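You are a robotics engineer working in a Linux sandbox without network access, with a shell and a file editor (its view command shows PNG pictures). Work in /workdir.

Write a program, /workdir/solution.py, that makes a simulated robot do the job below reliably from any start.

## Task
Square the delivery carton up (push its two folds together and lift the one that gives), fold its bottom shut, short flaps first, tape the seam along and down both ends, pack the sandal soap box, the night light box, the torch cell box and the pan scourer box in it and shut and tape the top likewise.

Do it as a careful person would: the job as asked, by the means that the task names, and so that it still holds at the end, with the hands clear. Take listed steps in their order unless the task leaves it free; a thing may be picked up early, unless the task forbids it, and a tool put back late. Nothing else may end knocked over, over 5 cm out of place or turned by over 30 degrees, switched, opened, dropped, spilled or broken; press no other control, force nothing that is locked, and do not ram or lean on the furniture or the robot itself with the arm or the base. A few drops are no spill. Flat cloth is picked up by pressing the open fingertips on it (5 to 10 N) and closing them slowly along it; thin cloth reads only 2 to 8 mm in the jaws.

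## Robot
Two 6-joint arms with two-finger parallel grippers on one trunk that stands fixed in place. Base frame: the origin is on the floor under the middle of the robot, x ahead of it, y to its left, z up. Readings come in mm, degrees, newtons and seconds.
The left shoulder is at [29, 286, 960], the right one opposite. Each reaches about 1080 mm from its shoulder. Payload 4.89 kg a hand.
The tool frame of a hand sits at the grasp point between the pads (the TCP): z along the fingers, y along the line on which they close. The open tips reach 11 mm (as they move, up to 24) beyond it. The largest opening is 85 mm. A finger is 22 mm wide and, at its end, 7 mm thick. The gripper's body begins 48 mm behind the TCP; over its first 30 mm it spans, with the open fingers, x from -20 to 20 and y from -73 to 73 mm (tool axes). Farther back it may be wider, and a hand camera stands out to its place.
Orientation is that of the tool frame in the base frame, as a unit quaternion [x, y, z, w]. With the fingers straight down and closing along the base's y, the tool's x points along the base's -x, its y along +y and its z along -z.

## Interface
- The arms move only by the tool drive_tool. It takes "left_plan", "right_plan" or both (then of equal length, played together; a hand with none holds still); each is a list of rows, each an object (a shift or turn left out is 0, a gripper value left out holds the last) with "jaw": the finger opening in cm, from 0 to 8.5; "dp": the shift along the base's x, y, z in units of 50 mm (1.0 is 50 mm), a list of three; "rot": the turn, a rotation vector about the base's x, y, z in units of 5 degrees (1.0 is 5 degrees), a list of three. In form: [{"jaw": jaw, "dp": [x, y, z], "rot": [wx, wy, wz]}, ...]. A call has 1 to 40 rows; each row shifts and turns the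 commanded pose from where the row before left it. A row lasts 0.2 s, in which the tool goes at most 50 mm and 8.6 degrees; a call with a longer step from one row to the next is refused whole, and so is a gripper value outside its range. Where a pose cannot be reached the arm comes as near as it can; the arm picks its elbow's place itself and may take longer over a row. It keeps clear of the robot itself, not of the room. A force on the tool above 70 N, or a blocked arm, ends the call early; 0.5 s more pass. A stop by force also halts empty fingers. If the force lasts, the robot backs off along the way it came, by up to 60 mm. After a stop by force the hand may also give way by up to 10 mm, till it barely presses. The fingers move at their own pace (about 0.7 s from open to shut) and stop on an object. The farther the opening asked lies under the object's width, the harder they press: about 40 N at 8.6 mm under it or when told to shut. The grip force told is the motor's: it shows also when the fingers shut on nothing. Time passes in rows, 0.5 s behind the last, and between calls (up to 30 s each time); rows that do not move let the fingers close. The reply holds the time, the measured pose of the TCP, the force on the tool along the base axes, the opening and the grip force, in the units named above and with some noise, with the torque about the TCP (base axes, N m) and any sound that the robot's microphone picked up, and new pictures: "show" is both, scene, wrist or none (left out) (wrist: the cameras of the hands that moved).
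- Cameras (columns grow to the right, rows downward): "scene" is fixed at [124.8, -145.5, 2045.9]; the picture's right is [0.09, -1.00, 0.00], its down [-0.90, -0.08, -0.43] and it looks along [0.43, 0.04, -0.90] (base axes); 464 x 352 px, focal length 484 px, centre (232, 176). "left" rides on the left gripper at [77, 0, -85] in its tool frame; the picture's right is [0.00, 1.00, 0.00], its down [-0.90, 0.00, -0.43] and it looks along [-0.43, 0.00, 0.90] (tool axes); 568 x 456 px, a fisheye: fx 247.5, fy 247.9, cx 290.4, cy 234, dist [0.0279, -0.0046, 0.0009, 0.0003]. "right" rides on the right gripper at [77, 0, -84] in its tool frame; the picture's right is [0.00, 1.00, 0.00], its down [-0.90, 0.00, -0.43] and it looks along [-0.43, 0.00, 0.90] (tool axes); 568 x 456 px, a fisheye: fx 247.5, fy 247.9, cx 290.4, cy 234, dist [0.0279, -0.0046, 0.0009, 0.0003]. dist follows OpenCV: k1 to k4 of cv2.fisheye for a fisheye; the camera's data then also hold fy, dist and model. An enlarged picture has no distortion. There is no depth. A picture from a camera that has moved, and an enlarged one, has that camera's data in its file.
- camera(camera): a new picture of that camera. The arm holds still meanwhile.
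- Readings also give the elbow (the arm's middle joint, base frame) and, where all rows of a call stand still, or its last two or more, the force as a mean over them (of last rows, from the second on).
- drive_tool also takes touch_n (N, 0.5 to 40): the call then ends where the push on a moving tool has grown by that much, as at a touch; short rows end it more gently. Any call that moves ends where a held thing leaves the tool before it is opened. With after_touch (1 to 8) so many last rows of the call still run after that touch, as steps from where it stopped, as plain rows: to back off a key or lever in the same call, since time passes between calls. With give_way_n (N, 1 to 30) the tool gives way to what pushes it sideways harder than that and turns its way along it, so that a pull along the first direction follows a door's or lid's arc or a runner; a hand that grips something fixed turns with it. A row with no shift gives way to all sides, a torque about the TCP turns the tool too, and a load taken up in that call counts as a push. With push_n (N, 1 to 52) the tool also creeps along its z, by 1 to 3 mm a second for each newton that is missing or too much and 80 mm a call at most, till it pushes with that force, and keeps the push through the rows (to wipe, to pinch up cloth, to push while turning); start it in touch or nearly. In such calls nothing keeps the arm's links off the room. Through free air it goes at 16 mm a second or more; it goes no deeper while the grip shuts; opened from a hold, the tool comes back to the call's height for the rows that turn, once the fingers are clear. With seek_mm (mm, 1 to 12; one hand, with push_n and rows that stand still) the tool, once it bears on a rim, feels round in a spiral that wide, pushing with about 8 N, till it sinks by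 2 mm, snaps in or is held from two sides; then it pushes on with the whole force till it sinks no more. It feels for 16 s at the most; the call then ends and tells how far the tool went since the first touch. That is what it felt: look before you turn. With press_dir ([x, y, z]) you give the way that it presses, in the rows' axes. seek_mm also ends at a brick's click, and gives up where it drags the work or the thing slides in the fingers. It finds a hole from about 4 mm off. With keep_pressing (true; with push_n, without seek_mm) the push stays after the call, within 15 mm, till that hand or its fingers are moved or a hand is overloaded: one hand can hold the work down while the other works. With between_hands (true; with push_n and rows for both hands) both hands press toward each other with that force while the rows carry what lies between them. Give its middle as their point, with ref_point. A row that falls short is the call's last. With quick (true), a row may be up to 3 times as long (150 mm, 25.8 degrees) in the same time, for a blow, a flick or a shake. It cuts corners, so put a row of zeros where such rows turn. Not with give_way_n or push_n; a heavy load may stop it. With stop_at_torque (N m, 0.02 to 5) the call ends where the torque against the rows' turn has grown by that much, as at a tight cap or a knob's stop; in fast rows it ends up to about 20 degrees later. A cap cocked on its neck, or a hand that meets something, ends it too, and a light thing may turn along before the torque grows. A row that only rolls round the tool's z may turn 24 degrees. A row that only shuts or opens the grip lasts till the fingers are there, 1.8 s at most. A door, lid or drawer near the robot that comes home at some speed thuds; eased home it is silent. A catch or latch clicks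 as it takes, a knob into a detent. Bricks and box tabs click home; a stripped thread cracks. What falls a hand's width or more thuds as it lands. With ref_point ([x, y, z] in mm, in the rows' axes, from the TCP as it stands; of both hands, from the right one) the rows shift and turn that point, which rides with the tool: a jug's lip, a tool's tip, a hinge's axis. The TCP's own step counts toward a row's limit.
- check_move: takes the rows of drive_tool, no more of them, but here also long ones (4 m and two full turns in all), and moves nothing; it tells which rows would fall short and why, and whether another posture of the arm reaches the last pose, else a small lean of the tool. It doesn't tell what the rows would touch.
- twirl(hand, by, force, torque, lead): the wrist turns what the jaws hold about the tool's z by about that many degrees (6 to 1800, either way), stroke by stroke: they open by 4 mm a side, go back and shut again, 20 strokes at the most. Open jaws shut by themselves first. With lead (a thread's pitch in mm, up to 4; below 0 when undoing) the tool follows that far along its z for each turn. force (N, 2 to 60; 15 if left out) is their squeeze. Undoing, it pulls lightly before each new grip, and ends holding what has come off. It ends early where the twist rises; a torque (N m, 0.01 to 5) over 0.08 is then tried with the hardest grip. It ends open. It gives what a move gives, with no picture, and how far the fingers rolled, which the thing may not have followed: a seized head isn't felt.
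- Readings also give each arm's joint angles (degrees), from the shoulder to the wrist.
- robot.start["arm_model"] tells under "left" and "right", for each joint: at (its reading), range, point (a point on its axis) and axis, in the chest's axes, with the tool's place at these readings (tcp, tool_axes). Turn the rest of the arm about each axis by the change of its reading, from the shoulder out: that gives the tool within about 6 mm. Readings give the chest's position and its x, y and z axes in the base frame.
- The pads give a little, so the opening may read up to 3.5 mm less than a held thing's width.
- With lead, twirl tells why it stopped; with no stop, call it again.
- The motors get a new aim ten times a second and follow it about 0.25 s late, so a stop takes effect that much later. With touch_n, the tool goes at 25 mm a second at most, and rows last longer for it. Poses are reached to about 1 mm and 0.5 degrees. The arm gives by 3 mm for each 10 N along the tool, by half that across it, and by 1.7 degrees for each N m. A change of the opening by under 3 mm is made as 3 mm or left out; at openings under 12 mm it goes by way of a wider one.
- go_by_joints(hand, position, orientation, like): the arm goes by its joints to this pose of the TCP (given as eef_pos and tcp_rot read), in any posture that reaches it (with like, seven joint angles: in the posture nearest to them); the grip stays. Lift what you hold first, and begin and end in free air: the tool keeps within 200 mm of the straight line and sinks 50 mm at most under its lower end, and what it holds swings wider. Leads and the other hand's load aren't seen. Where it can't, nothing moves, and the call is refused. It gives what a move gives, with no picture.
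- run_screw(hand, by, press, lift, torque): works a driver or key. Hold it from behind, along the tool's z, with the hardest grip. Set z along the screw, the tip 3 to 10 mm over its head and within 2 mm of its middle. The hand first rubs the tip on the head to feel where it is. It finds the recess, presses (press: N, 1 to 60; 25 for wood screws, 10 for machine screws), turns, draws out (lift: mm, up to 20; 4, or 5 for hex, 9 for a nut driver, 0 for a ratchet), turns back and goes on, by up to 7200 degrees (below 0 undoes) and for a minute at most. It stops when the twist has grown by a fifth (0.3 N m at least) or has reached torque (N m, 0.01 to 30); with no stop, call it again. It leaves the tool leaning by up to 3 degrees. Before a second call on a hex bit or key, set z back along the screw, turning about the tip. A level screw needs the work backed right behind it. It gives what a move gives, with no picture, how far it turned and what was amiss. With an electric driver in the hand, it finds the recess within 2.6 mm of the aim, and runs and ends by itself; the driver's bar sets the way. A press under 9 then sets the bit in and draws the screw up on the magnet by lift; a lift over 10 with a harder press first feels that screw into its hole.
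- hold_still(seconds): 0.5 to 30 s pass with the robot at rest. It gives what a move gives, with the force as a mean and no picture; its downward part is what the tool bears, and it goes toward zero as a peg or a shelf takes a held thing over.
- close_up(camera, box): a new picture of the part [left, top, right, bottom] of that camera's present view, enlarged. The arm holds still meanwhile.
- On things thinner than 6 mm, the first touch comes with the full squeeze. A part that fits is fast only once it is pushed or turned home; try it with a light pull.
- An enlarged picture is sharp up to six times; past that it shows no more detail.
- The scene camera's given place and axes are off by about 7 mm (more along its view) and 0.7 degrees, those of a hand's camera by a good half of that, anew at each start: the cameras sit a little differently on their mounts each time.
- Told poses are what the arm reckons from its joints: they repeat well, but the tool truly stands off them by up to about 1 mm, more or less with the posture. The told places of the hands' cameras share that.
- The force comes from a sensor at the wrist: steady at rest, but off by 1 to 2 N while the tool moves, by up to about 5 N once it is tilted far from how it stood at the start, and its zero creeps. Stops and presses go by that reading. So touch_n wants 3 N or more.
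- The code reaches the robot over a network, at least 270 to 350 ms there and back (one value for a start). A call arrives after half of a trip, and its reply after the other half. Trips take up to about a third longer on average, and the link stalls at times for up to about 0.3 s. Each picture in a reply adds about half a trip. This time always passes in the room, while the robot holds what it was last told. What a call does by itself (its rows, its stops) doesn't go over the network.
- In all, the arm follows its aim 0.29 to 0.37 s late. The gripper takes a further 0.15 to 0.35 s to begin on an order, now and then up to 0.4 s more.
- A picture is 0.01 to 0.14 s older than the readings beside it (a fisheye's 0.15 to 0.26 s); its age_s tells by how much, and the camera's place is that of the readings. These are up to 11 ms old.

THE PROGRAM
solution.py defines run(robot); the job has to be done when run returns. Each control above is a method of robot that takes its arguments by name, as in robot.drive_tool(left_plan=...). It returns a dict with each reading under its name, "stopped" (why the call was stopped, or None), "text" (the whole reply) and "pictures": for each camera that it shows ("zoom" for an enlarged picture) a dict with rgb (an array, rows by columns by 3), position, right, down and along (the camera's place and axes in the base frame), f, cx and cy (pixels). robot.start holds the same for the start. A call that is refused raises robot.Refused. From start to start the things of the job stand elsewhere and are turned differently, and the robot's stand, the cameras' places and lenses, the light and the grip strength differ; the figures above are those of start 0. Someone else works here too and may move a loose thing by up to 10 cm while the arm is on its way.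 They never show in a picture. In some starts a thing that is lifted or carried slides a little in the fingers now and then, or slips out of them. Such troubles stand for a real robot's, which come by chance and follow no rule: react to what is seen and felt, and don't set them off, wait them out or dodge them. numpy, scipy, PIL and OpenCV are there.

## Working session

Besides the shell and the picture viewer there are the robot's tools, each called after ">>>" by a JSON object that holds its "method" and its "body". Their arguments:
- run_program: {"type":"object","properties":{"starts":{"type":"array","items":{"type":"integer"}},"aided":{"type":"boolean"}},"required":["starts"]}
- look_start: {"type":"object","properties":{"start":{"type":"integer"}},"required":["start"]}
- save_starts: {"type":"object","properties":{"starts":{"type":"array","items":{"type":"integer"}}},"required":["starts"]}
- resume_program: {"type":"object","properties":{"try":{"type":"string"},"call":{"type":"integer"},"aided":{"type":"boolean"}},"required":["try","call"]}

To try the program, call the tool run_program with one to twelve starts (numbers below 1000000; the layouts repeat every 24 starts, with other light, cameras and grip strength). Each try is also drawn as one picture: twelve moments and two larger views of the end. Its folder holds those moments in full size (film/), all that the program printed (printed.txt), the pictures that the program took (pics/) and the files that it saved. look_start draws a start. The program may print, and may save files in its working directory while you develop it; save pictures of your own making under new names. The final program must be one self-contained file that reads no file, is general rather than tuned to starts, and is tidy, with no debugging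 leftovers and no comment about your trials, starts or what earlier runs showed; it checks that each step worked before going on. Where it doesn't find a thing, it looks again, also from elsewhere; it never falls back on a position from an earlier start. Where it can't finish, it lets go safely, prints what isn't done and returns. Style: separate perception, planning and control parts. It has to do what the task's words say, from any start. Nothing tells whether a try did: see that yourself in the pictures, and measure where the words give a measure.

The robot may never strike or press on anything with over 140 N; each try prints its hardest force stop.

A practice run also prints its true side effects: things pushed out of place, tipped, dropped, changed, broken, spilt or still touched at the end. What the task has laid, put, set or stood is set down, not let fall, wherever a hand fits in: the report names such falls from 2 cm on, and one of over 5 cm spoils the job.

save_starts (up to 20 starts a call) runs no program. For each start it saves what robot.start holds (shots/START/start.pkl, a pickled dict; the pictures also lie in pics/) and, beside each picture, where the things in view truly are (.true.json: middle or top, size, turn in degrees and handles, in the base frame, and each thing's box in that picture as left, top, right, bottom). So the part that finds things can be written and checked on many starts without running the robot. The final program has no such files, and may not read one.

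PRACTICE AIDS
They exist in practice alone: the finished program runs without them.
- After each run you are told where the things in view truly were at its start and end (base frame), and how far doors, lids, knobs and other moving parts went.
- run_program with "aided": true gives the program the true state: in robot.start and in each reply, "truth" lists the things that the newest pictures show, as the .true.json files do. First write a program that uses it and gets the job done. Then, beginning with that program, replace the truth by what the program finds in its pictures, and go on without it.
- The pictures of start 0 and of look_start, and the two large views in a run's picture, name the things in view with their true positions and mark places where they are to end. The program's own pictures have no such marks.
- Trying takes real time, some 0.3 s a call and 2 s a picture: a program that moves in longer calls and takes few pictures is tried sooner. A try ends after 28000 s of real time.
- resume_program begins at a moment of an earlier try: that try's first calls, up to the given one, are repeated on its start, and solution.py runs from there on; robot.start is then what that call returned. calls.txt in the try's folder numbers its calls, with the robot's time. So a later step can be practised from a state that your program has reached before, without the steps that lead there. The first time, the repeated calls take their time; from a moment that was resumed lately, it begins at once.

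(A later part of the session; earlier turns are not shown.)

>>> {"method": "run_program", "body": {"starts": [128,5010,5019,5015,5004,131,134,135,136,137,139,141]}}

```text
start 128: the program ran to its end; ended at 998 s after 310 calls; force stops 0; side effects: none; picture: runs/069_start128/film.png
truly, at the start (base frame, mm): delivery carton middle [613.0, -119.0, 742.0], turned -73.0 degrees; sandal soap box middle [665.0, 165.0, 760.0], turned 107.0 degrees; delivery carton inside top [570.0, -132.0, 818.0], turned -73.0 degrees; night light box middle [591.0, 139.0, 762.0], turned 102.0 degrees; torch cell box middle [513.0, 128.0, 758.0], turned 106.0 degrees; pan scourer box middle [440.0, 101.0, 763.0], turned 101.0 degrees; delivery carton back wall middle [658.0, -262.0, 751.0], turned to 178.0 degrees (shut 90.0, open 0.0); delivery carton back top flap middle [743.0, -235.0, 751.0], turned to 0.0 degrees (shut 90.0, open 0.0); picking tray middle [552.0, 133.0, 747.0], turned 104.0 degrees; delivery carton back bottom flap middle [573.0, -289.0, 751.0], turned to 0.0 degrees (shut 90.0, open 0.0); red tape gun middle [753.0, -519.0, 769.0], turned 8.0 degrees; delivery carton front top flap middle [698.0, -92.0, 742.0], turned to 0.0 degrees (shut 90.0, open 0.0); delivery carton left wall middle [602.0, -86.0, 748.0], turned to 2.0 degrees (shut 90.0, open 0.0); delivery carton left top flap middle [684.0, -60.0, 748.0], turned to 0.0 degrees (shut 90.0, open 0.0); delivery carton front bottom flap middle [528.0, -146.0, 742.0], turned to 0.0 degrees (shut 90.0, open 0.0); delivery carton left bottom flap middle [521.0, -111.0, 748.0], turned to 0.0 degrees (shut 90.0, open 0.0)
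truly, at the end (base frame, mm): delivery carton middle [661.0, -129.0, 792.0], turned -49.0 degrees
truly, parts that move: delivery carton back wall turns from 90 (shut) to 0 (open) degrees: 178 at the start, 45 to 178 on the way, 89.7 at the end; delivery carton back top flap turns from 90 (shut) to 0 (open) degrees: 0 at the start, -44 to 90.3 on the way, 90.2 at the end; delivery carton back bottom flap turns from 90 (shut) to 0 (open) degrees: 0 at the start, 0 to 90.5 on the way, 90 at the end; delivery carton front top flap turns from 90 (shut) to 0 (open) degrees: 0 at the start, -36.5 to 90.3 on the way, 90.3 at the end; delivery carton left wall turns from 90 (shut) to 0 (open) degrees: 2 at the start, 2 to 135 on the way, 90.3 at the end; delivery carton left top flap turns from 90 (shut) to 0 (open) degrees: 0 at the start, 0 to 139.9 on the way, 90 at the end; delivery carton front bottom flap turns from 90 (shut) to 0 (open) degrees: 0 at the start, 0 to 90.4 on the way, 90 at the end; delivery carton left bottom flap turns from 90 (shut) to 0 (open) degrees: 0 at the start, 0 to 153.2 on the way, 89.7 at the end
The carton is packed and taped.

start 5010: the program ran to its end; ended at 1146 s after 333 calls; force stops 0; side effects: tape gun on the floor; picture: runs/069_start5010/film.png
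truly, at the start (base frame, mm): delivery carton middle [718.0, -165.0, 742.0], turned -54.0 degrees; sandal soap box middle [830.0, 127.0, 760.0], turned 88.0 degrees; delivery carton inside top [682.0, -191.0, 818.0], turned -54.0 degrees; night light box middle [751.0, 126.0, 762.0], turned 83.0 degrees; torch cell box middle [674.0, 140.0, 758.0], turned 87.0 degrees; pan scourer box middle [596.0, 139.0, 763.0], turned 82.0 degrees; delivery carton front bottom flap middle [646.0, -217.0, 742.0], turned to 0.0 degrees (shut 90.0, open 0.0); delivery carton left bottom flap middle [629.0, -187.0, 748.0], turned to 0.0 degrees (shut 90.0, open 0.0); delivery carton back bottom flap middle [735.0, -338.0, 751.0], turned to 0.0 degrees (shut 90.0, open 0.0); delivery carton left wall middle [697.0, -136.0, 748.0], turned to 2.0 degrees (shut 90.0, open 0.0); delivery carton back wall middle [807.0, -285.0, 751.0], turned to 178.0 degrees (shut 90.0, open 0.0); delivery carton left top flap middle [765.0, -86.0, 748.0], turned to 0.0 degrees (shut 90.0, open 0.0); delivery carton front top flap middle [789.0, -112.0, 742.0], turned to 0.0 degrees (shut 90.0, open 0.0); delivery carton back top flap middle [878.0, -233.0, 751.0], turned to 0.0 degrees (shut 90.0, open 0.0); picking tray middle [713.0, 133.0, 747.0], turned 85.0 degrees; red tape gun middle [853.0, -560.0, 769.0], turned 24.0 degrees
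truly, at the end (base frame, mm): delivery carton middle [744.0, -68.0, 792.0], turned -50.0 degrees; night light box middle [699.0, -135.0, 764.0], turned 41.0 degrees; torch cell box middle [738.0, -183.0, 761.0], turned 40.0 degrees; pan scourer box middle [686.0, -118.0, 800.0], turned 40.0 degrees
truly, parts that move: delivery carton front bottom flap turns from 90 (shut) to 0 (open) degrees: 0 at the start, 0 to 90.4 on the way, 90.1 at the end; delivery carton left bottom flap turns from 90 (shut) to 0 (open) degrees: 0 at the start, 0 to 151.6 on the way, 89.8 at the end; delivery carton back bottom flap turns from 90 (shut) to 0 (open) degrees: 0 at the start, 0 to 90.5 on the way, 90.1 at the end; delivery carton left wall turns from 90 (shut) to 0 (open) degrees: 2 at the start, 2 to 135 on the way, 90.3 at the end; delivery carton back wall turns from 90 (shut) to 0 (open) degrees: 178 at the start, 45 to 178 on the way, 89.7 at the end; delivery carton left top flap turns from 90 (shut) to 0 (open) degrees: 0 at the start, 0 to 140.4 on the way, 87.5 at the end; delivery carton front top flap turns from 90 (shut) to 0 (open) degrees: 0 at the start, -37.9 to 90.3 on the way, 52.7 at the end; delivery carton back top flap turns from 90 (shut) to 0 (open) degrees: 0 at the start, -43.1 to 90.3 on the way, 52.7 at the end
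Could not tape the top: what the right hand held has slipped out
Could not tape the top: the fingers missed the tape gun's handle
Could not tape the top: left hand out of reach, approached as far as the arm can: row 21 (row 21: joint 6 at its end (1 is at the shoulder); short by 5.0 mm and
Could not tape the top: left hand out of reach, approached as far as the arm can: row 18 (row 18: joint 6 at its end (1 is at the shoulder); short by 5.0 mm and
Could not tape the top: left hand out of reach, approached as far as the arm can: row 2 (row 2: joint 3, 6 at its end (1 is at the shoulder); short by 11.0 mm a
Not done: tape the top; put the tape gun back; clear the hands

start 5019: the program ran to its end; ended at 1247 s after 384 calls; force stops 0; side effects: none; picture: runs/069_start5019/film.png
truly, at the start (base frame, mm): delivery carton middle [401.0, -95.0, 742.0], turned -107.0 degrees; sandal soap box middle [380.0, 127.0, 760.0], turned -5.0 degrees; delivery carton inside top [358.0, -82.0, 818.0], turned -107.0 degrees; night light box middle [383.0, 205.0, 762.0], turned -10.0 degrees; torch cell box middle [403.0, 281.0, 758.0], turned -6.0 degrees; pan scourer box middle [406.0, 360.0, 763.0], turned -11.0 degrees; carton leaflet middle [737.0, -134.0, 873.0], turned -105.0 degrees; delivery carton left top flap middle [492.0, -86.0, 748.0], turned to 0.0 degrees (shut 90.0, open 0.0); delivery carton front top flap middle [486.0, -121.0, 742.0], turned to 0.0 degrees (shut 90.0, open 0.0); picking tray middle [393.0, 243.0, 747.0], turned -8.0 degrees; delivery carton left wall middle [411.0, -61.0, 748.0], turned to 2.0 degrees (shut 90.0, open 0.0); delivery carton back top flap middle [442.0, -264.0, 751.0], turned to 0.0 degrees (shut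 90.0, open 0.0); delivery carton back wall middle [357.0, -238.0, 751.0], turned to 178.0 degrees (shut 90.0, open 0.0); delivery carton left bottom flap middle [330.0, -36.0, 748.0], turned to 0.0 degrees (shut 90.0, open 0.0); delivery carton front bottom flap middle [316.0, -69.0, 742.0], turned to 0.0 degrees (shut 90.0, open 0.0)
truly, at the end (base frame, mm): delivery carton middle [486.0, -174.0, 792.0], turned -40.0 degrees; red tape gun middle [438.0, -484.0, 769.0], turned 5.0 degrees; delivery carton right top flap middle [494.0, -280.0, 839.0], turned to 90.1 degrees (shut 90.0, open 0.0); picking tray middle [393.0, 243.0, 747.0], turned -8.0 degrees; delivery carton back top flap middle [413.0, -263.0, 843.0], turned to 90.2 degrees (shut 90.0, open 0.0)
truly, parts that move: delivery carton left top flap turns from 90 (shut) to 0 (open) degrees: 0 at the start, 0 to 140.5 on the way, 90 at the end; delivery carton front top flap turns from 90 (shut) to 0 (open) degrees: 0 at the start, -38.4 to 90.3 on the way, 90.3 at the end; delivery carton left wall turns from 90 (shut) to 0 (open) degrees: 2 at the start, 2 to 135 on the way, 89.6 at the end; delivery carton back top flap turns from 90 (shut) to 0 (open) degrees: 0 at the start, -43.7 to 90.3 on the way, 90.2 at the end; delivery carton back wall turns from 90 (shut) to 0 (open) degrees: 178 at the start, 45 to 178 on the way, 90.4 at the end; delivery carton left bottom flap turns from 90 (shut) to 0 (open) degrees: 0 at the start, 0 to 152.6 on the way, 89.7 at the end; delivery carton front bottom flap turns from 90 (shut) to 0 (open) degrees: 0 at the start, 0 to 90.5 on the way, 90 at the end; delivery carton back bottom flap turns from 90 (shut) to 0 (open) degrees: 0 at the start, 0 to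 90.5 on the way, 90 at the end
Could not pack the night light box: what the left hand held has slipped out
The carton is packed and taped.

start 5015: the program ran to its end; ended at 1081 s after 326 calls; force stops 0; side effects: none; picture: runs/069_start5015/film.png
truly, at the start (base frame, mm): delivery carton middle [596.0, -126.0, 742.0], turned -112.0 degrees; sandal soap box middle [809.0, 107.0, 760.0], turned 91.0 degrees; delivery carton inside top [554.0, -109.0, 818.0], turned -112.0 degrees; night light box middle [731.0, 101.0, 762.0], turned 86.0 degrees; torch cell box middle [653.0, 111.0, 758.0], turned 90.0 degrees; pan scourer box middle [575.0, 105.0, 763.0], turned 85.0 degrees; carton leaflet middle [891.0, -335.0, 873.0], turned -108.0 degrees; delivery carton back top flap middle [623.0, -298.0, 751.0], turned to 0.0 degrees (shut 90.0, open 0.0); delivery carton back wall middle [541.0, -265.0, 751.0], turned to 178.0 degrees (shut 90.0, open 0.0); picking tray middle [692.0, 106.0, 747.0], turned 88.0 degrees; delivery carton front top flap middle [678.0, -159.0, 742.0], turned to 0.0 degrees (shut 90.0, open 0.0); delivery carton left top flap middle [688.0, -125.0, 748.0], turned to 0.0 degrees (shut 90.0, open 0.0); delivery carton back bottom flap middle [458.0, -232.0, 751.0], turned to 0.0 degrees (shut 90.0, open 0.0); delivery carton left wall middle [609.0, -93.0, 748.0], turned to 2.0 degrees (shut 90.0, open 0.0); red tape gun middle [511.0, -617.0, 769.0], turned 4.0 degrees; delivery carton front bottom flap middle [513.0, -93.0, 742.0], turned to 0.0 degrees (shut 90.0, open 0.0)
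truly, at the end (base frame, mm): delivery carton middle [676.0, -129.0, 792.0], turned -49.0 degrees; red tape gun middle [517.0, -616.0, 769.0], turned 4.0 degrees
truly, parts that move: delivery carton back top flap turns from 90 (shut) to 0 (open) degrees: 0 at the start, -44.8 to 90.3 on the way, 90.2 at the end; delivery carton back wall turns from 90 (shut) to 0 (open) degrees: 178 at the start, 45 to 178 on the way, 90 at the end; delivery carton front top flap turns from 90 (shut) to 0 (open) degrees: 0 at the start, -36.2 to 90.3 on the way, 90.3 at the end; delivery carton left top flap turns from 90 (shut) to 0 (open) degrees: 0 at the start, 0 to 140.6 on the way, 90 at the end; delivery carton back bottom flap turns from 90 (shut) to 0 (open) degrees: 0 at the start, 0 to 90.5 on the way, 90 at the end; delivery carton left wall turns from 90 (shut) to 0 (open) degrees: 2 at the start, 2 to 135 on the way, 90 at the end; delivery carton front bottom flap turns from 90 (shut) to 0 (open) degrees: 0 at the start, 0 to 90.4 on the way, 90.1 at the end; delivery carton left bottom flap turns from 90 (shut) to 0 (open) degrees: 0 at the start, 0 to 163.7 on the way, 89.7 at the end
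The carton is packed and taped.

start 5004: the program ran to its end; ended at 1255 s after 372 calls; force stops 0; side effects: none; picture: runs/069_start5004/film.png
truly, at the start (base frame, mm): delivery carton middle [794.0, -150.0, 742.0], turned -90.0 degrees; sandal soap box middle [948.0, 150.0, 760.0], turned 94.0 degrees; delivery carton inside top [749.0, -150.0, 818.0], turned -90.0 degrees; night light box middle [870.0, 141.0, 762.0], turned 89.0 degrees; torch cell box middle [792.0, 148.0, 758.0], turned 93.0 degrees; pan scourer box middle [714.0, 139.0, 763.0], turned 88.0 degrees; delivery carton back bottom flap middle [705.0, -300.0, 751.0], turned to 0.0 degrees (shut 90.0, open 0.0); delivery carton back wall middle [794.0, -300.0, 751.0], turned to 178.0 degrees (shut 90.0, open 0.0); delivery carton front bottom flap middle [705.0, -150.0, 742.0], turned to 0.0 degrees (shut 90.0, open 0.0); delivery carton back top flap middle [883.0, -299.0, 751.0], turned to 0.0 degrees (shut 90.0, open 0.0); delivery carton left bottom flap middle [709.0, -115.0, 748.0], turned to 0.0 degrees (shut 90.0, open 0.0); picking tray middle [831.0, 145.0, 747.0], turned 91.0 degrees; delivery carton left wall middle [794.0, -115.0, 748.0], turned to 2.0 degrees (shut 90.0, open 0.0); delivery carton front top flap middle [883.0, -149.0, 742.0], turned to 0.0 degrees (shut 90.0, open 0.0); delivery carton left top flap middle [879.0, -114.0, 748.0], turned to 0.0 degrees (shut 90.0, open 0.0); red tape gun middle [880.0, -577.0, 769.0], turned 19.0 degrees
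truly, at the end (base frame, mm): delivery carton middle [800.0, -97.0, 792.0], turned -40.0 degrees
truly, parts that move: delivery carton back bottom flap turns from 90 (shut) to 0 (open) degrees: 0 at the start, 0 to 90.5 on the way, 90 at the end; delivery carton back wall turns from 90 (shut) to 0 (open) degrees: 178 at the start, 45 to 178 on the way, 90.5 at the end; delivery carton front bottom flap turns from 90 (shut) to 0 (open) degrees: 0 at the start, 0 to 90.4 on the way, 90 at the end; delivery carton back top flap turns from 90 (shut) to 0 (open) degrees: 0 at the start, -44.1 to 90.3 on the way, 90.2 at the end; delivery carton left bottom flap turns from 90 (shut) to 0 (open) degrees: 0 at the start, 0 to 152.3 on the way, 89.7 at the end; delivery carton left wall turns from 90 (shut) to 0 (open) degrees: 2 at the start, 2 to 135 on the way, 89.5 at the end; delivery carton front top flap turns from 90 (shut) to 0 (open) degrees: 0 at the start, -37.3 to 90.3 on the way, 90.3 at the end; delivery carton left top flap turns from 90 (shut) to 0 (open) degrees: 0 at the start, 0 to 141 on the way, 90 at the end
The carton is packed and taped.

start 131: the program ran to its end; ended at 1355 s after 399 calls; force stops 0; side effects: none; picture: runs/069_start131/film.png
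truly, at the start (base frame, mm): delivery carton middle [777.0, -182.0, 742.0], turned -78.0 degrees; sandal soap box middle [858.0, 200.0, 760.0], turned 122.0 degrees; delivery carton inside top [734.0, -192.0, 818.0], turned -78.0 degrees; night light box middle [794.0, 154.0, 762.0], turned 117.0 degrees; torch cell box middle [722.0, 123.0, 758.0], turned 121.0 degrees; pan scourer box middle [658.0, 78.0, 763.0], turned 116.0 degrees; delivery carton front bottom flap middle [690.0, -202.0, 742.0], turned to 0.0 degrees (shut 90.0, open 0.0); delivery carton left bottom flap middle [687.0, -166.0, 748.0], turned to 0.0 degrees (shut 90.0, open 0.0); delivery carton back bottom flap middle [723.0, -348.0, 751.0], turned to 0.0 degrees (shut 90.0, open 0.0); delivery carton left wall middle [770.0, -148.0, 748.0], turned to 2.0 degrees (shut 90.0, open 0.0); delivery carton back wall middle [809.0, -329.0, 751.0], turned to 178.0 degrees (shut 90.0, open 0.0); picking tray middle [758.0, 139.0, 747.0], turned 119.0 degrees; delivery carton left top flap middle [852.0, -130.0, 748.0], turned to 0.0 degrees (shut 90.0, open 0.0); delivery carton front top flap middle [864.0, -163.0, 742.0], turned to 0.0 degrees (shut 90.0, open 0.0); delivery carton back top flap middle [896.0, -310.0, 751.0], turned to 0.0 degrees (shut 90.0, open 0.0)
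truly, at the end (base frame, mm): delivery carton middle [773.0, -125.0, 792.0], turned -39.0 degrees
truly, parts that move: delivery carton front bottom flap turns from 90 (shut) to 0 (open) degrees: 0 at the start, 0 to 90.4 on the way, 90 at the end; delivery carton left bottom flap turns from 90 (shut) to 0 (open) degrees: 0 at the start, 0 to 146.4 on the way, 89.7 at the end; delivery carton back bottom flap turns from 90 (shut) to 0 (open) degrees: 0 at the start, 0 to 90.5 on the way, 90 at the end; delivery carton left wall turns from 90 (shut) to 0 (open) degrees: 2 at the start, 2 to 135 on the way, 90.4 at the end; delivery carton back wall turns from 90 (shut) to 0 (open) degrees: 178 at the start, 45 to 178 on the way, 89.6 at the end; delivery carton left top flap turns from 90 (shut) to 0 (open) degrees: 0 at the start, 0 to 141 on the way, 90 at the end; delivery carton front top flap turns from 90 (shut) to 0 (open) degrees: 0 at the start, -37 to 90.3 on the way, 90.3 at the end; delivery carton back top flap turns from 90 (shut) to 0 (open) degrees: 0 at the start, -43.4 to 90.3 on the way, 90.2 at the end
Could not tape the top: what the right hand held has slipped out
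The carton is packed and taped.

start 134: the program ran to its end; ended at 1008 s after 311 calls; force stops 0; side effects: none; picture: runs/069_start134/film.png
truly, at the start (base frame, mm): delivery carton middle [624.0, -208.0, 742.0], turned -65.0 degrees; sandal soap box middle [756.0, 228.0, 760.0], turned 139.0 degrees; delivery carton inside top [583.0, -227.0, 818.0], turned -65.0 degrees; night light box middle [708.0, 167.0, 762.0], turned 134.0 degrees; torch cell box middle [648.0, 116.0, 758.0], turned 138.0 degrees; pan scourer box middle [600.0, 54.0, 763.0], turned 133.0 degrees; picking tray middle [678.0, 141.0, 747.0], turned 136.0 degrees; delivery carton back wall middle [688.0, -344.0, 751.0], turned to 178.0 degrees (shut 90.0, open 0.0); delivery carton back bottom flap middle [608.0, -382.0, 751.0], turned to 0.0 degrees (shut 90.0, open 0.0); delivery carton back top flap middle [768.0, -306.0, 751.0], turned to 0.0 degrees (shut 90.0, open 0.0); delivery carton front bottom flap middle [543.0, -246.0, 742.0], turned to 0.0 degrees (shut 90.0, open 0.0); delivery carton left wall middle [609.0, -177.0, 748.0], turned to 2.0 degrees (shut 90.0, open 0.0); delivery carton front top flap middle [704.0, -170.0, 742.0], turned to 0.0 degrees (shut 90.0, open 0.0); delivery carton left top flap middle [685.0, -140.0, 748.0], turned to 0.0 degrees (shut 90.0, open 0.0); delivery carton left bottom flap middle [532.0, -213.0, 748.0], turned to 0.0 degrees (shut 90.0, open 0.0); carton leaflet middle [956.0, -206.0, 873.0], turned -90.0 degrees
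truly, at the end (base frame, mm): delivery carton middle [663.0, -197.0, 792.0], turned -49.0 degrees
truly, parts that move: delivery carton back wall turns from 90 (shut) to 0 (open) degrees: 178 at the start, 45 to 178 on the way, 89.3 at the end; delivery carton back bottom flap turns from 90 (shut) to 0 (open) degrees: 0 at the start, 0 to 90.5 on the way, 90 at the end; delivery carton back top flap turns from 90 (shut) to 0 (open) degrees: 0 at the start, -39.4 to 90.3 on the way, 90.2 at the end; delivery carton front bottom flap turns from 90 (shut) to 0 (open) degrees: 0 at the start, 0 to 90.5 on the way, 90 at the end; delivery carton left wall turns from 90 (shut) to 0 (open) degrees: 2 at the start, 2 to 135 on the way, 90.7 at the end; delivery carton front top flap turns from 90 (shut) to 0 (open) degrees: 0 at the start, -41.8 to 90.3 on the way, 90.3 at the end; delivery carton left top flap turns from 90 (shut) to 0 (open) degrees: 0 at the start, 0 to 140.8 on the way, 90 at the end; delivery carton left bottom flap turns from 90 (shut) to 0 (open) degrees: 0 at the start, 0 to 149.5 on the way, 89.7 at the end
The carton is packed and taped.

start 135: the program ran to its end; ended at 1078 s after 329 calls; force stops 0; side effects: none; picture: runs/069_start135/film.png
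truly, at the start (base frame, mm): delivery carton middle [431.0, -146.0, 742.0], turned -93.0 degrees; sandal soap box middle [414.0, 113.0, 760.0], turned -70.0 degrees; delivery carton inside top [387.0, -144.0, 818.0], turned -93.0 degrees; night light box middle [486.0, 143.0, 762.0], turned -75.0 degrees; torch cell box middle [563.0, 158.0, 758.0], turned -71.0 degrees; pan scourer box middle [636.0, 188.0, 763.0], turned -76.0 degrees; picking tray middle [525.0, 151.0, 747.0], turned -73.0 degrees; carton leaflet middle [767.0, -260.0, 873.0], turned -100.0 degrees; delivery carton back top flap middle [513.0, -300.0, 751.0], turned to 0.0 degrees (shut 90.0, open 0.0); delivery carton back wall middle [424.0, -295.0, 751.0], turned to 178.0 degrees (shut 90.0, open 0.0); red tape gun middle [438.0, -504.0, 769.0], turned 10.0 degrees; delivery carton front top flap middle [520.0, -150.0, 742.0], turned to 0.0 degrees (shut 90.0, open 0.0); delivery carton left top flap middle [518.0, -115.0, 748.0], turned to 0.0 degrees (shut 90.0, open 0.0); delivery carton back bottom flap middle [336.0, -291.0, 751.0], turned to 0.0 degrees (shut 90.0, open 0.0); delivery carton left wall middle [433.0, -111.0, 748.0], turned to 2.0 degrees (shut 90.0, open 0.0); delivery carton front bottom flap middle [343.0, -141.0, 742.0], turned to 0.0 degrees (shut 90.0, open 0.0)
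truly, at the end (base frame, mm): delivery carton middle [542.0, -198.0, 792.0], turned -50.0 degrees; red tape gun middle [437.0, -503.0, 769.0], turned 10.0 degrees; delivery carton right top flap middle [530.0, -303.0, 839.0], turned to 90.0 degrees (shut 90.0, open 0.0); delivery carton back top flap middle [452.0, -271.0, 843.0], turned to 90.2 degrees (shut 90.0, open 0.0)
truly, parts that move: delivery carton back top flap turns from 90 (shut) to 0 (open) degrees: 0 at the start, -38.3 to 90.3 on the way, 90.2 at the end; delivery carton back wall turns from 90 (shut) to 0 (open) degrees: 178 at the start, 45 to 178 on the way, 89.2 at the end; delivery carton front top flap turns from 90 (shut) to 0 (open) degrees: 0 at the start, -44.7 to 90.3 on the way, 90.3 at the end; delivery carton left top flap turns from 90 (shut) to 0 (open) degrees: 0 at the start, 0 to 140.5 on the way, 90 at the end; delivery carton back bottom flap turns from 90 (shut) to 0 (open) degrees: 0 at the start, 0 to 90.7 on the way, 90 at the end; delivery carton left wall turns from 90 (shut) to 0 (open) degrees: 2 at the start, 2 to 135 on the way, 90.8 at the end; delivery carton front bottom flap turns from 90 (shut) to 0 (open) degrees: 0 at the start, 0 to 90.5 on the way, 90 at the end; delivery carton left bottom flap turns from 90 (shut) to 0 (open) degrees: 0 at the start, 0 to 161.1 on the way, 89.7 at the end
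The carton is packed and taped.

start 136: the program ran to its end; ended at 1308 s after 385 calls; force stops 0; side effects: none; picture: runs/069_start136/film.png
truly, at the start (base frame, mm): delivery carton middle [818.0, -163.0, 742.0], turned -59.0 degrees; sandal soap box middle [732.0, -6.0, 760.0], turned 42.0 degrees; delivery carton inside top [780.0, -186.0, 818.0], turned -59.0 degrees; night light box middle [677.0, 50.0, 762.0], turned 37.0 degrees; torch cell box middle [634.0, 115.0, 758.0], turned 41.0 degrees; pan scourer box middle [578.0, 171.0, 763.0], turned 36.0 degrees; delivery carton back bottom flap middle [818.0, -337.0, 751.0], turned to 0.0 degrees (shut 90.0, open 0.0); delivery carton front bottom flap middle [742.0, -208.0, 742.0], turned to 0.0 degrees (shut 90.0, open 0.0); picking tray middle [655.0, 82.0, 747.0], turned 39.0 degrees; delivery carton left bottom flap middle [727.0, -176.0, 748.0], turned to 0.0 degrees (shut 90.0, open 0.0); delivery carton back wall middle [895.0, -292.0, 751.0], turned to 178.0 degrees (shut 90.0, open 0.0); delivery carton left wall middle [800.0, -133.0, 748.0], turned to 2.0 degrees (shut 90.0, open 0.0)
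truly, at the end (base frame, mm): delivery carton middle [793.0, -190.0, 792.0], turned -40.0 degrees
truly, parts that move: delivery carton back bottom flap turns from 90 (shut) to 0 (open) degrees: 0 at the start, -1 to 90.6 on the way, 90 at the end; delivery carton front bottom flap turns from 90 (shut) to 0 (open) degrees: 0 at the start, 0 to 90.5 on the way, 90 at the end; delivery carton left bottom flap turns from 90 (shut) to 0 (open) degrees: 0 at the start, 0 to 145.2 on the way, 89.7 at the end; delivery carton back wall turns from 90 (shut) to 0 (open) degrees: 178 at the start, 45 to 178 on the way, 90.4 at the end; delivery carton left wall turns from 90 (shut) to 0 (open) degrees: 2 at the start, 2 to 135 on the way, 89.6 at the end; delivery carton back top flap turns from 90 (shut) to 0 (open) degrees: 0 at the start, -42.8 to 90.3 on the way, 90.3 at the end; delivery carton front top flap turns from 90 (shut) to 0 (open) degrees: 0 at the start, -37.1 to 90.3 on the way, 90.3 at the end; delivery carton left top flap turns from 90 (shut) to 0 (open) degrees: 0 at the start, 0 to 141 on the way, 90 at the end
The carton is packed and taped.

start 137: the program ran to its end; ended at 1336 s after 393 calls; force stops 0; side effects: none; picture: runs/069_start137/film.png
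truly, at the start (base frame, mm): delivery carton middle [410.0, -218.0, 742.0], turned -97.0 degrees; sandal soap box middle [411.0, 32.0, 760.0], turned -51.0 degrees; delivery carton inside top [366.0, -212.0, 818.0], turned -97.0 degrees; night light box middle [470.0, 84.0, 762.0], turned -56.0 degrees; torch cell box middle [538.0, 123.0, 758.0], turned -52.0 degrees; pan scourer box middle [597.0, 175.0, 763.0], turned -57.0 degrees; delivery carton back top flap middle [479.0, -378.0, 751.0], turned to 0.0 degrees (shut 90.0, open 0.0); delivery carton right top flap middle [471.0, -413.0, 744.0], turned to -0.0 degrees (shut 90.0, open 0.0); delivery carton back wall middle [391.0, -367.0, 751.0], turned to 178.0 degrees (shut 90.0, open 0.0); delivery carton right wall middle [387.0, -402.0, 744.0], turned to 2.0 degrees (shut 90.0, open 0.0); delivery carton front top flap middle [499.0, -230.0, 742.0], turned to 0.0 degrees (shut 90.0, open 0.0); picking tray middle [504.0, 104.0, 747.0], turned -54.0 degrees; carton leaflet middle [786.0, -281.0, 873.0], turned -91.0 degrees; delivery carton left top flap middle [499.0, -194.0, 748.0], turned to 0.0 degrees (shut 90.0, open 0.0); red tape gun middle [464.0, -641.0, 769.0], turned -16.0 degrees; delivery carton back bottom flap middle [303.0, -355.0, 751.0], turned to 0.0 degrees (shut 90.0, open 0.0)
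truly, at the end (base frame, mm): delivery carton middle [575.0, -209.0, 792.0], turned -50.0 degrees; red tape gun middle [465.0, -640.0, 769.0], turned -16.0 degrees; delivery carton back top flap middle [488.0, -285.0, 843.0], turned to 90.2 degrees (shut 90.0, open 0.0); delivery carton right top flap middle [563.0, -316.0, 839.0], turned to 90.1 degrees (shut 90.0, open 0.0)
truly, parts that move: delivery carton back top flap turns from 90 (shut) to 0 (open) degrees: 0 at the start, -38.5 to 90.3 on the way, 90.2 at the end; delivery carton right top flap turns from 90 (shut) to 0 (open) degrees: -0 at the start, -0 to 145.8 on the way, 90.1 at the end; delivery carton back wall turns from 90 (shut) to 0 (open) degrees: 178 at the start, 45 to 178 on the way, 90.9 at the end; delivery carton right wall turns from 90 (shut) to 0 (open) degrees: 2 at the start, 2 to 135 on the way, 89.1 at the end; delivery carton front top flap turns from 90 (shut) to 0 (open) degrees: 0 at the start, -44 to 90.3 on the way, 90.3 at the end; delivery carton left top flap turns from 90 (shut) to 0 (open) degrees: 0 at the start, 0 to 140.4 on the way, 90 at the end; delivery carton back bottom flap turns from 90 (shut) to 0 (open) degrees: 0 at the start, 0 to 90.5 on the way, 90 at the end; delivery carton left wall turns from 90 (shut) to 0 (open) degrees: 2 at the start, 2 to 135 on the way, 89.1 at the end
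Could not tape the bottom: what the right hand held has slipped out
The carton is packed and taped.

start 139: the program ran to its end; ended at 1272 s after 356 calls; force stops 0; side effects: none; picture: runs/069_start139/film.png
truly, at the start (base frame, mm): delivery carton middle [785.0, -168.0, 742.0], turned -64.0 degrees; sandal soap box middle [590.0, -35.0, 760.0], turned 15.0 degrees; delivery carton inside top [745.0, -188.0, 818.0], turned -64.0 degrees; night light box middle [566.0, 39.0, 762.0], turned 10.0 degrees; torch cell box middle [558.0, 117.0, 758.0], turned 14.0 degrees; pan scourer box middle [534.0, 192.0, 763.0], turned 9.0 degrees; picking tray middle [562.0, 78.0, 747.0], turned 12.0 degrees; delivery carton back bottom flap middle [771.0, -342.0, 751.0], turned to 0.0 degrees (shut 90.0, open 0.0); delivery carton front bottom flap middle [705.0, -207.0, 742.0], turned to 0.0 degrees (shut 90.0, open 0.0); delivery carton left bottom flap middle [693.0, -174.0, 748.0], turned to 0.0 degrees (shut 90.0, open 0.0); delivery carton back wall middle [851.0, -303.0, 751.0], turned to 178.0 degrees (shut 90.0, open 0.0); delivery carton left wall middle [770.0, -137.0, 748.0], turned to 2.0 degrees (shut 90.0, open 0.0); delivery carton back top flap middle [931.0, -264.0, 751.0], turned to 0.0 degrees (shut 90.0, open 0.0); delivery carton left top flap middle [846.0, -99.0, 748.0], turned to 0.0 degrees (shut 90.0, open 0.0); delivery carton front top flap middle [865.0, -129.0, 742.0], turned to 0.0 degrees (shut 90.0, open 0.0)
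truly, at the end (base frame, mm): delivery carton middle [784.0, -195.0, 792.0], turned -50.0 degrees
truly, parts that move: delivery carton back bottom flap turns from 90 (shut) to 0 (open) degrees: 0 at the start, 0 to 90.5 on the way, 90 at the end; delivery carton front bottom flap turns from 90 (shut) to 0 (open) degrees: 0 at the start, 0 to 90.4 on the way, 90 at the end; delivery carton left bottom flap turns from 90 (shut) to 0 (open) degrees: 0 at the start, 0 to 153.9 on the way, 89.7 at the end; delivery carton back wall turns from 90 (shut) to 0 (open) degrees: 178 at the start, 45 to 178 on the way, 90.1 at the end; delivery carton left wall turns from 90 (shut) to 0 (open) degrees: 2 at the start, 2 to 135 on the way, 89.9 at the end; delivery carton back top flap turns from 90 (shut) to 0 (open) degrees: 0 at the start, -42.5 to 90.3 on the way, 90.2 at the end; delivery carton left top flap turns from 90 (shut) to 0 (open) degrees: 0 at the start, 0 to 141 on the way, 90 at the end; delivery carton front top flap turns from 90 (shut) to 0 (open) degrees: 0 at the start, -38.8 to 90.3 on the way, 90.3 at the end
Could not pack the night light box: what the right hand held has slipped out
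The carton is packed and taped.

start 141: the program ran to its end; ended at 1156 s after 349 calls; force stops 0; side effects: none; picture: runs/069_start141/film.png
truly, at the start (base frame, mm): sandal soap box middle [731.0, -13.0, 760.0], turned -26.0 degrees; delivery carton inside top [644.0, -164.0, 818.0], turned -128.0 degrees; night light box middle [762.0, 59.0, 762.0], turned -31.0 degrees; torch cell box middle [807.0, 123.0, 758.0], turned -27.0 degrees; pan scourer box middle [839.0, 195.0, 763.0], turned -32.0 degrees; delivery carton back wall middle [588.0, -309.0, 751.0], turned to 178.0 degrees (shut 90.0, open 0.0); delivery carton back top flap middle [658.0, -364.0, 751.0], turned to 0.0 degrees (shut 90.0, open 0.0); delivery carton back bottom flap middle [517.0, -255.0, 751.0], turned to 0.0 degrees (shut 90.0, open 0.0); delivery carton right bottom flap middle [499.0, -285.0, 744.0], turned to -0.0 degrees (shut 90.0, open 0.0); delivery carton front top flap middle [750.0, -245.0, 742.0], turned to 0.0 degrees (shut 90.0, open 0.0); delivery carton front bottom flap middle [609.0, -136.0, 742.0], turned to 0.0 degrees (shut 90.0, open 0.0); delivery carton left wall middle [701.0, -163.0, 748.0], turned to 2.0 degrees (shut 90.0, open 0.0); red tape gun middle [495.0, -583.0, 769.0], turned 3.0 degrees; delivery carton left top flap middle [768.0, -215.0, 748.0], turned to 0.0 degrees (shut 90.0, open 0.0); delivery carton left bottom flap middle [634.0, -111.0, 748.0], turned to 0.0 degrees (shut 90.0, open 0.0); picking tray middle [785.0, 91.0, 747.0], turned -29.0 degrees
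truly, at the end (base frame, mm): delivery carton middle [658.0, -140.0, 792.0], turned -40.0 degrees; red tape gun middle [495.0, -582.0, 769.0], turned 3.0 degrees
truly, parts that move: delivery carton back wall turns from 90 (shut) to 0 (open) degrees: 178 at the start, 45 to 178 on the way, 89.7 at the end; delivery carton back top flap turns from 90 (shut) to 0 (open) degrees: 0 at the start, -43.9 to 90.3 on the way, 90.2 at the end; delivery carton back bottom flap turns from 90 (shut) to 0 (open) degrees: 0 at the start, 0 to 90.5 on the way, 90 at the end; delivery carton right bottom flap turns from 90 (shut) to 0 (open) degrees: -0 at the start, -0 to 152 on the way, 89.7 at the end; delivery carton front top flap turns from 90 (shut) to 0 (open) degrees: 0 at the start, -37.8 to 90.3 on the way, 90.3 at the end; delivery carton front bottom flap turns from 90 (shut) to 0 (open) degrees: 0 at the start, 0 to 90.4 on the way, 90 at the end; delivery carton left wall turns from 90 (shut) to 0 (open) degrees: 2 at the start, 2 to 135 on the way, 90.3 at the end; delivery carton left top flap turns from 90 (shut) to 0 (open) degrees: 0 at the start, 0 to 141 on the way, 90 at the end
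Could not pack the night light box: the fingers met something by the night light box
The carton is packed and taped.
```

```bash
cd /workdir; grep -n "==\|Could" runs/069_start5010/log.txt | tail -20; awk '/^== 14/{p=1} p' runs/069_start5010/log.txt | cut -c1-210
```

```text
35:== 1 make the tape gun ready (call 16, t 46)
36:== 2 square the carton up (call 16, t 46)
56:== 3 stand the carton up (call 31, t 116)
86:== 4 fold the bottom shut (call 46, t 177)
123:== 5 tape the bottom (call 68, t 255)
219:== 6 lay the carton on its side (call 130, t 452)
245:== 7 set the carton on its bottom (call 146, t 505)
273:== 8 open the top (call 162, t 557)
289:== 9 pack the torch cell box (call 172, t 586)
323:== 10 pack the sandal soap box (call 191, t 652)
346:== 11 pack the night light box (call 205, t 695)
367:== 12 pack the pan scourer box (call 219, t 738)
388:== 13 fold the top shut (call 233, t 779)
417:== 14 tape the top (call 255, t 856)
431:PRINT Could not tape the top: what the right hand held has slipped out
451:== 14 tape the top (call 282, t 928)
470:PRINT Could not tape the top: the fingers missed the tape gun's handle
479:PRINT Could not tape the top: left hand out of reach, approached as far as the arm can: row 21 (row 21: joint 6 at its end (1 is at the shoulder); short by 5.0 mm and 2.0 degrees)
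483:PRINT Could not tape the top: left hand out of reach, approached as far as the arm can: row 18 (row 18: joint 6 at its end (1 is at the shoulder); short by 5.0 mm and 1.0 degrees)
489:PRINT Could not tape the top: left hand out of reach, approached as far as the arm can: row 2 (row 2: joint 3, 6 at its end (1 is at the shoulder); short by 11.0 mm and 1.0 degrees)
== 14 tape the top (call 255, t 856)
  256 t861 travel:1838 r14 L[ 430.1  329.4 1179.9] F[-1.2  0.  -0.4] w85/0 R[ 507.7    0.9 1062. ] F[-4.2 -0.9 -0.4] w85/0 
  257 t862 read_force_at_last_lean:2398 r0 L[ 430.2  329.4 1179.9] F[-0.9  0.1 -0.5] w85/0 R[ 507.8    0.8 1061.9] F[-4.  -1.3 -0.6] w85/0 
  258 t872 travel:1838 r40 L[ 430.3  329.1 1179.9] F[-0.9  0.1 -0.2] w85/0 R[ 800.9 -474.5  874.7] F[-2.2 -0.8 -1.4] w50/0 
  259 t875 travel:1838 r10 L[ 430.2  329.6 1179.8] F[-1.3  0.3 -0.1] w85/0 R[ 790.3 -605.4  856.9] F[-2.4 -0.6 -1.6] w50/0 
  260 cam right
    locate tape gun [ 776.6 -612.6   24.7] share 0.56 moved 5.0 spread [0.8 0.5 0.3] 
    confirm 4.969857939779748 [ 776.6 -612.6   24.7] []
  261 t880 grip_gun:2202 r9 R[ 816.9 -594.3  771.8] F[-2.4 -0.9 -0.6] w50/0 
  262 t883 close_on_handle:2194 r3 R[ 816.9 -594.3  771.7] F[-2.3 -0.6 -0.3] w22/22 
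  263 t886 pick_gun:2211 r10 R[ 816.6 -594.1  880.9] F[-2.3 -0.3 -5.8] w22/22 
  264 cam right
    in hand gun (array([ 1.7, -0.2, -1.9]), array([ 0. , -2.4, -0.1]))
  265 t889 travel:1838 r40 L[ 430.1  329.8 1179.8] F[-0.9  0.3  0.1] w85/0 R[ 826.1 -579.2  890.5] F[-2.5 -0.4 -1.3] w0/16 heard: thud stopped in row 4 (right hand): the held thing left the tool; the comma
PRINT Could not tape the top: what the right hand held has slipped out
  266 t891 note_fall:1823 r0 L[ 430.1  329.8 1179.9] F[-0.9  0.2 -0.3] w85/0 R[ 825.9 -579.4  890.5] F[-2.2 -0.9 -1.7] w0/16 
  267 t893 back_off:1954 r4 R[ 825.8 -579.3  910.4] F[-2.6 -0.7 -2. ] w0/16 
  268 t896 back_off:1954 r5 R[ 825.9 -579.3  950.9] F[-2.4 -1.  -1.1] w0/16 
  269 t900 back_off:1954 r6 R[ 825.7 -579.3 1010.2] F[-2.1 -0.6 -1.5] w0/17 
  270 t906 travel:1838 r26 L[ 560.2  119.6 1149.7] F[-1.3  0.3 -0.2] w85/0 R[ 560.1 -439.8 1149.9] F[ 0.7 -0.7 -0.5] w85/0 
  271 cam left
  272 cam right
  273 t911 travel:1838 r14 L[ 579.8    0.1 1090.1] F[-1.2  0.3 -0.1] w85/0 R[ 580.5 -340.4 1089.8] F[ 0.5 -0.6 -0.2] w85/0 
  274 cam left
  275 cam right
  276 t919 travel:1838 r26 L[ 579.7   -0.  1090.4] F[-0.9 -0.2 -0.8] w85/0 R[ 580.2 -359.9 1090. ] F[ 0.7  0.1 -0.1] w85/0 
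  277 cam left
  278 cam right
    locate carton [ 677.2 -136.4  -40.2   90.    90.    52.9   52.2] share 0.97 moved 0.4 spread [0.2 0.2 0.1 4.  4.  1.  0.9] 
  279 t924 travel:1838 r14 L[ 430.6  329.9 1180.4] F[-0.9  0.  -0.2] w85/0 R[ 586.4 -819.4  938. ] F[-1.3 -0.3 -1.5] w85/0 
  280 cam right
  281 t928 travel:1838 r10 L[ 429.7  330.  1179.4] F[-0.9  0.1 -0.4] w85/0 R[ 528.9 -706.  1062.4] F[-2.  -2.  -0.7] w85/0 
  282 cam right
    rediscover tape gun True [ 774.8 -681.1   49.7] 90  
== 14 tape the top (call 282, t 928)
  283 t940 travel:1838 r10 L[ 429.3  330.1 1180.6] F[-1.1  0.6 -0.3] w85/0 R[ 774.6 -681.9  856.9] F[-1.8 -0.2 -0.9] w50/0 
  284 cam right
    locate tape gun [ 773.3 -681.2   46.3] share 0.43 moved 6.6 spread [0.8 0.8 0.5] 
    confirm 6.596459136582784 [ 773.8 -680.7   47.8] []
    locate tray [709.7 145.5  86.6] share 0.32 moved 13.4 spread [ 1.6 10.4  1.7] 
  285 t946 grip_gun:2202 r9 R[ 789.2 -663.7  772.5] F[-1.7  0.3 -0.7] w50/0 
  286 t948 close_on_handle:2194 r3 R[ 789.1 -663.7  772.5] F[-1.6  0.3 -0.7] w34/22 
  287 t952 fetch_gun:2263 r16 R[ 789.5 -663.6  882.9] F[-1.6  0.4 -5.9] w34/22 
  288 t963 travel:1838 r40 L[ 436.9  306.7 1184.3] F[-0.4  0.7 -0.6] w50/0 R[ 388.6  -17.7 1201.7] F[-2.9 -0.6 -5.2] w34/22 
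  289 t969 travel:1838 r24 L[ 395.3  -14.3 1190.8] F[-0.5  0.8 -0.6] w50/0 R[ 386.2  -19.7 1055.7] F[-2.9 -0.6 -5.2] w34/22 
  290 t973 hand_over:2326 r17 L[ 395.3  -14.5 1116. ] F[-0.8  0.7  0.1] w50/0 
  291 t976 close_on_handle:2194 r3 L[ 395.4  -14.7 1116.1] F[-0.5 -0.2  0.4] w34/22 
  292 t978 release:1819 r3 R[ 386.3  -20.7 1055.7] F[-2.7 -0.5 -0.8] w50/0 
  293 t981 spin_gun:2317 r13 R[ 328.3  -52.9 1064.9] F[-4.6 -0.4 -0.2] w50/0 
  294 t988 spin_gun:2318 r23 L[ 395.8  -13.6 1116.2] F[-0.6  0.2 -0.6] w34/22 
  295 t992 hand_over:2326 r17 R[ 393.1  -16.  1051.3] F[-5.3 -0.7 -0.4] w50/0 
  296 t995 close_on_handle:2194 r3 R[ 393.9  -17.9 1051. ] F[ -0.8 -10.8  -0.9] w28/21 
  297 t997 close_on_handle:2196 r3 R[ 394.   -17.5 1051. ] F[-5.  -0.9 -0.6] w50/0 
PRINT Could not tape the top: the fingers missed the tape gun's handle
  298 t999 note_fall:1823 r0 L[ 395.5  -14.  1115.7] F[-0.8  0.3 -0.2] w34/22 R[ 394.   -17.5 1051.1] F[-5.2 -0.5 -0.5] w50/0 
  299 t1002 back_off:1954 r4 L[ 395.3  -14.2 1135.6] F[-0.4  0.3 -4.8] w34/22 R[ 392.8  -15.2 1071.6] F[-5.3  0.  -0.9] w50/0 
  300 t1005 back_off:1954 r5 L[ 395.1  -14.  1175.4] F[-0.5  0.1 -5. ] w34/22 R[ 392.7  -15.3 1111.7] F[-4.9 -0.1 -1.2] w50/0 
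  301 t1009 back_off:1954 r6 R[ 393.4  -16.8 1170.1] F[-1.8 -4.6 -4.3] w51/3 
  302 t1018 travel:1838 r40 L[ 395.2  -14.4 1245.6] F[-0.4  0.5 -4.3] w35/22 R[ 452.2 -486.2 1204.3] F[-0.6 -1.3 -0.2] w50/0 
  303 t1028 travel:1838 r40 L[ 475.5  -81.8 1062.9] F[-1.5 -1.6 -4.2] w34/22 R[ 371.6 -567.2 1204.8] F[ 0.2 -0.6  0.2] w50/0 
  304 t1034 travel:1838 r22 L[ 479.  -185.6  877.3] F[-3.  -0.9 -5.2] w34/22 R[ 429.3 -557.3 1180.1] F[ 0.1 -0.8  0.3] w50/0 
  305 t1040 set_down:2510 r30 L[ 479.6 -186.3  779.3] F[-1.7 -1.2 -5.5] w34/22  out of reach, approached as far as the arm can: row 21 (row 21: joint 6 at its end (1 is at the shoulder); short by 5.0 mm and 2.0
PRINT Could not tape the top: left hand out of reach, approached as far as the arm can: row 21 (row 21: joint 6 at its end (1 is at the shoulder); short by 5.0 mm and 2.0 degrees)
  306 t1042 note_fall:1823 r0 L[ 479.6 -186.3  779.3] F[-1.8 -1.2 -5.6] w34/22 R[ 429.3 -557.3 1180.1] F[ 0.3 -0.8  0.2] w50/0 
  307 t1045 travel:1838 r8 L[ 479.6 -187.3  876.2] F[-3.3 -1.9 -6.4] w34/22 R[ 430.2 -560.3 1179.8] F[0.3 0.  0.1] w50/0 
  308 t1050 set_down:2510 r30 L[ 480.  -186.7  792.6] F[-2.  -1.2 -5.2] w34/21  out of reach, approached as far as the arm can: row 18 (row 18: joint 6 at its end (1 is at the shoulder); short by 5.0 mm and 1.0
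PRINT Could not tape the top: left hand out of reach, approached as far as the arm can: row 18 (row 18: joint 6 at its end (1 is at the shoulder); short by 5.0 mm and 1.0 degrees)
  309 t1052 note_fall:1823 r0 L[ 480.  -186.8  792.7] F[-1.9 -1.4 -5. ] w34/22 R[ 430.2 -560.3 1179.8] F[ 0.5 -0.1 -0.2] w50/0 
  310 t1054 travel:1838 r8 L[ 479.7 -186.5  876.9] F[-2.2 -1.6 -5.8] w34/22 R[ 429.8 -560.3 1179.7] F[ 0.4 -0.2  0.5] w50/0 
  311 t1061 set_down:2510 r30 L[ 480.  -186.   739.8] F[-1.9 -1.5 -5.2] w34/22 
  312 t1063 release:1819 r3 L[ 479.3 -186.4  739.3] F[-1.9 -1.3 -1.4] w52/0 heard: thud 
  313 t1065 set_down:2512 r7 L[ 480.  -188.7  769.5] F[-1.8 -1.4 -1.3] w52/0  out of reach, approached as far as the arm can: row 2 (row 2: joint 3, 6 at its end (1 is at the shoulder); short by 11.0 mm and 1.0
PRINT Could not tape the top: left hand out of reach, approached as far as the arm can: row 2 (row 2: joint 3, 6 at its end (1 is at the shoulder); short by 11.0 mm and 1.0 degrees)
  314 t1067 note_fall:1823 r0 L[ 480.  -188.5  769.3] F[-1.8 -1.5 -1.4] w52/0 R[ 429.8 -560.3 1179.7] F[ 0.7 -0.3  0.3] w50/0 
  315 t1076 travel:1838 r40 L[ 567.5  195.6 1113. ] F[-0.8 -1.8 -0.4] w52/0 R[ 647.2 -663.9 1044.5] F[0.6 0.3 0.5] w50/0 
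  316 t1081 travel:1838 r22 L[ 431.   329.6 1180.3] F[-0.2 -0.2 -0.7] w52/0 R[ 776.  -678.4  856.6] F[ 0.9 -0.5  1. ] w50/0 
  317 cam right
    locate tape gun [ 773.8 -680.7   47.8] share 0.00 moved 0.0 spread [25. 25. 12.] 
    confirm None [ 773.8 -680.7   47.8] []
  318 t1086 travel:1838 r14 L[ 430.1  330.  1180.3] F[-1.  -0.1 -0.5] w85/0 R[ 706.5 -734.6  923.3] F[-0.8  0.4 -1.2] w85/0 
  319 cam right
    locate tape gun [ 773.8 -680.7   47.8] share 0.00 moved 0.0 spread [25. 25. 12.] 
  320 t1093 travel:1838 r26 L[ 429.5  330.4 1180.2] F[-0.7  0.4 -0.1] w85/0 R[ 710.4 -750.8 1049.1] F[-0.5  0.9 -1.1] w85/0 
  321 cam right
    locate tape gun [ 773.8 -680.7   47.8] share 0.00 moved 0.0 spread [25. 25. 12.] 
  322 t1104 travel:1838 r40 L[ 514.8  231.1 1177. ] F[-0.6  0.8 -0.3] w85/0 R[ 651.4 -552.8 1117.3] F[ 0.6  0.1 -0.6] w85/0 
  323 t1111 travel:1838 r34 L[ 559.8  119.7 1150.1] F[-0.6  0.6 -0.2] w85/0 R[ 559.9 -439.6 1150. ] F[ 0.6 -1.  -0.3] w85/0 
  324 cam left
  325 cam right
  326 t1119 travel:1838 r26 L[ 580.1    0.3 1090.5] F[-0.7  0.5 -0.2] w85/0 R[ 580.4 -340.4 1089.5] F[ 0.3 -0.5  0.2] w85/0 
  327 cam left
  328 cam right
  329 t1129 travel:1838 r40 L[ 579.9   -0.  1090. ] F[-0.4  0.  -0.5] w85/0 R[ 579.9 -355.9 1089.5] F[ 0.3  0.2 -0.2] w85/0 
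  330 t1132 travel:1838 r10 L[ 579.9   -0.  1090.4] F[-0.5  0.4 -0.2] w85/0 R[ 580.  -359.8 1089.7] F[ 0.2  0.2 -0.4] w85/0 
  331 cam left
  332 cam right
    discover tape gun False [ 773.8 -680.7   47.8] 
  333 t1146 travel:1838 r39 L[ 430.2  330.  1179.8] F[-0.4 -0.2 -0.3] w85/0 R[ 430.3 -559.6 1180.6] F[ 0.4 -0.5 -0.1] w85/0 
PRINT Not done: tape the top; put the tape gun back; clear the hands
```

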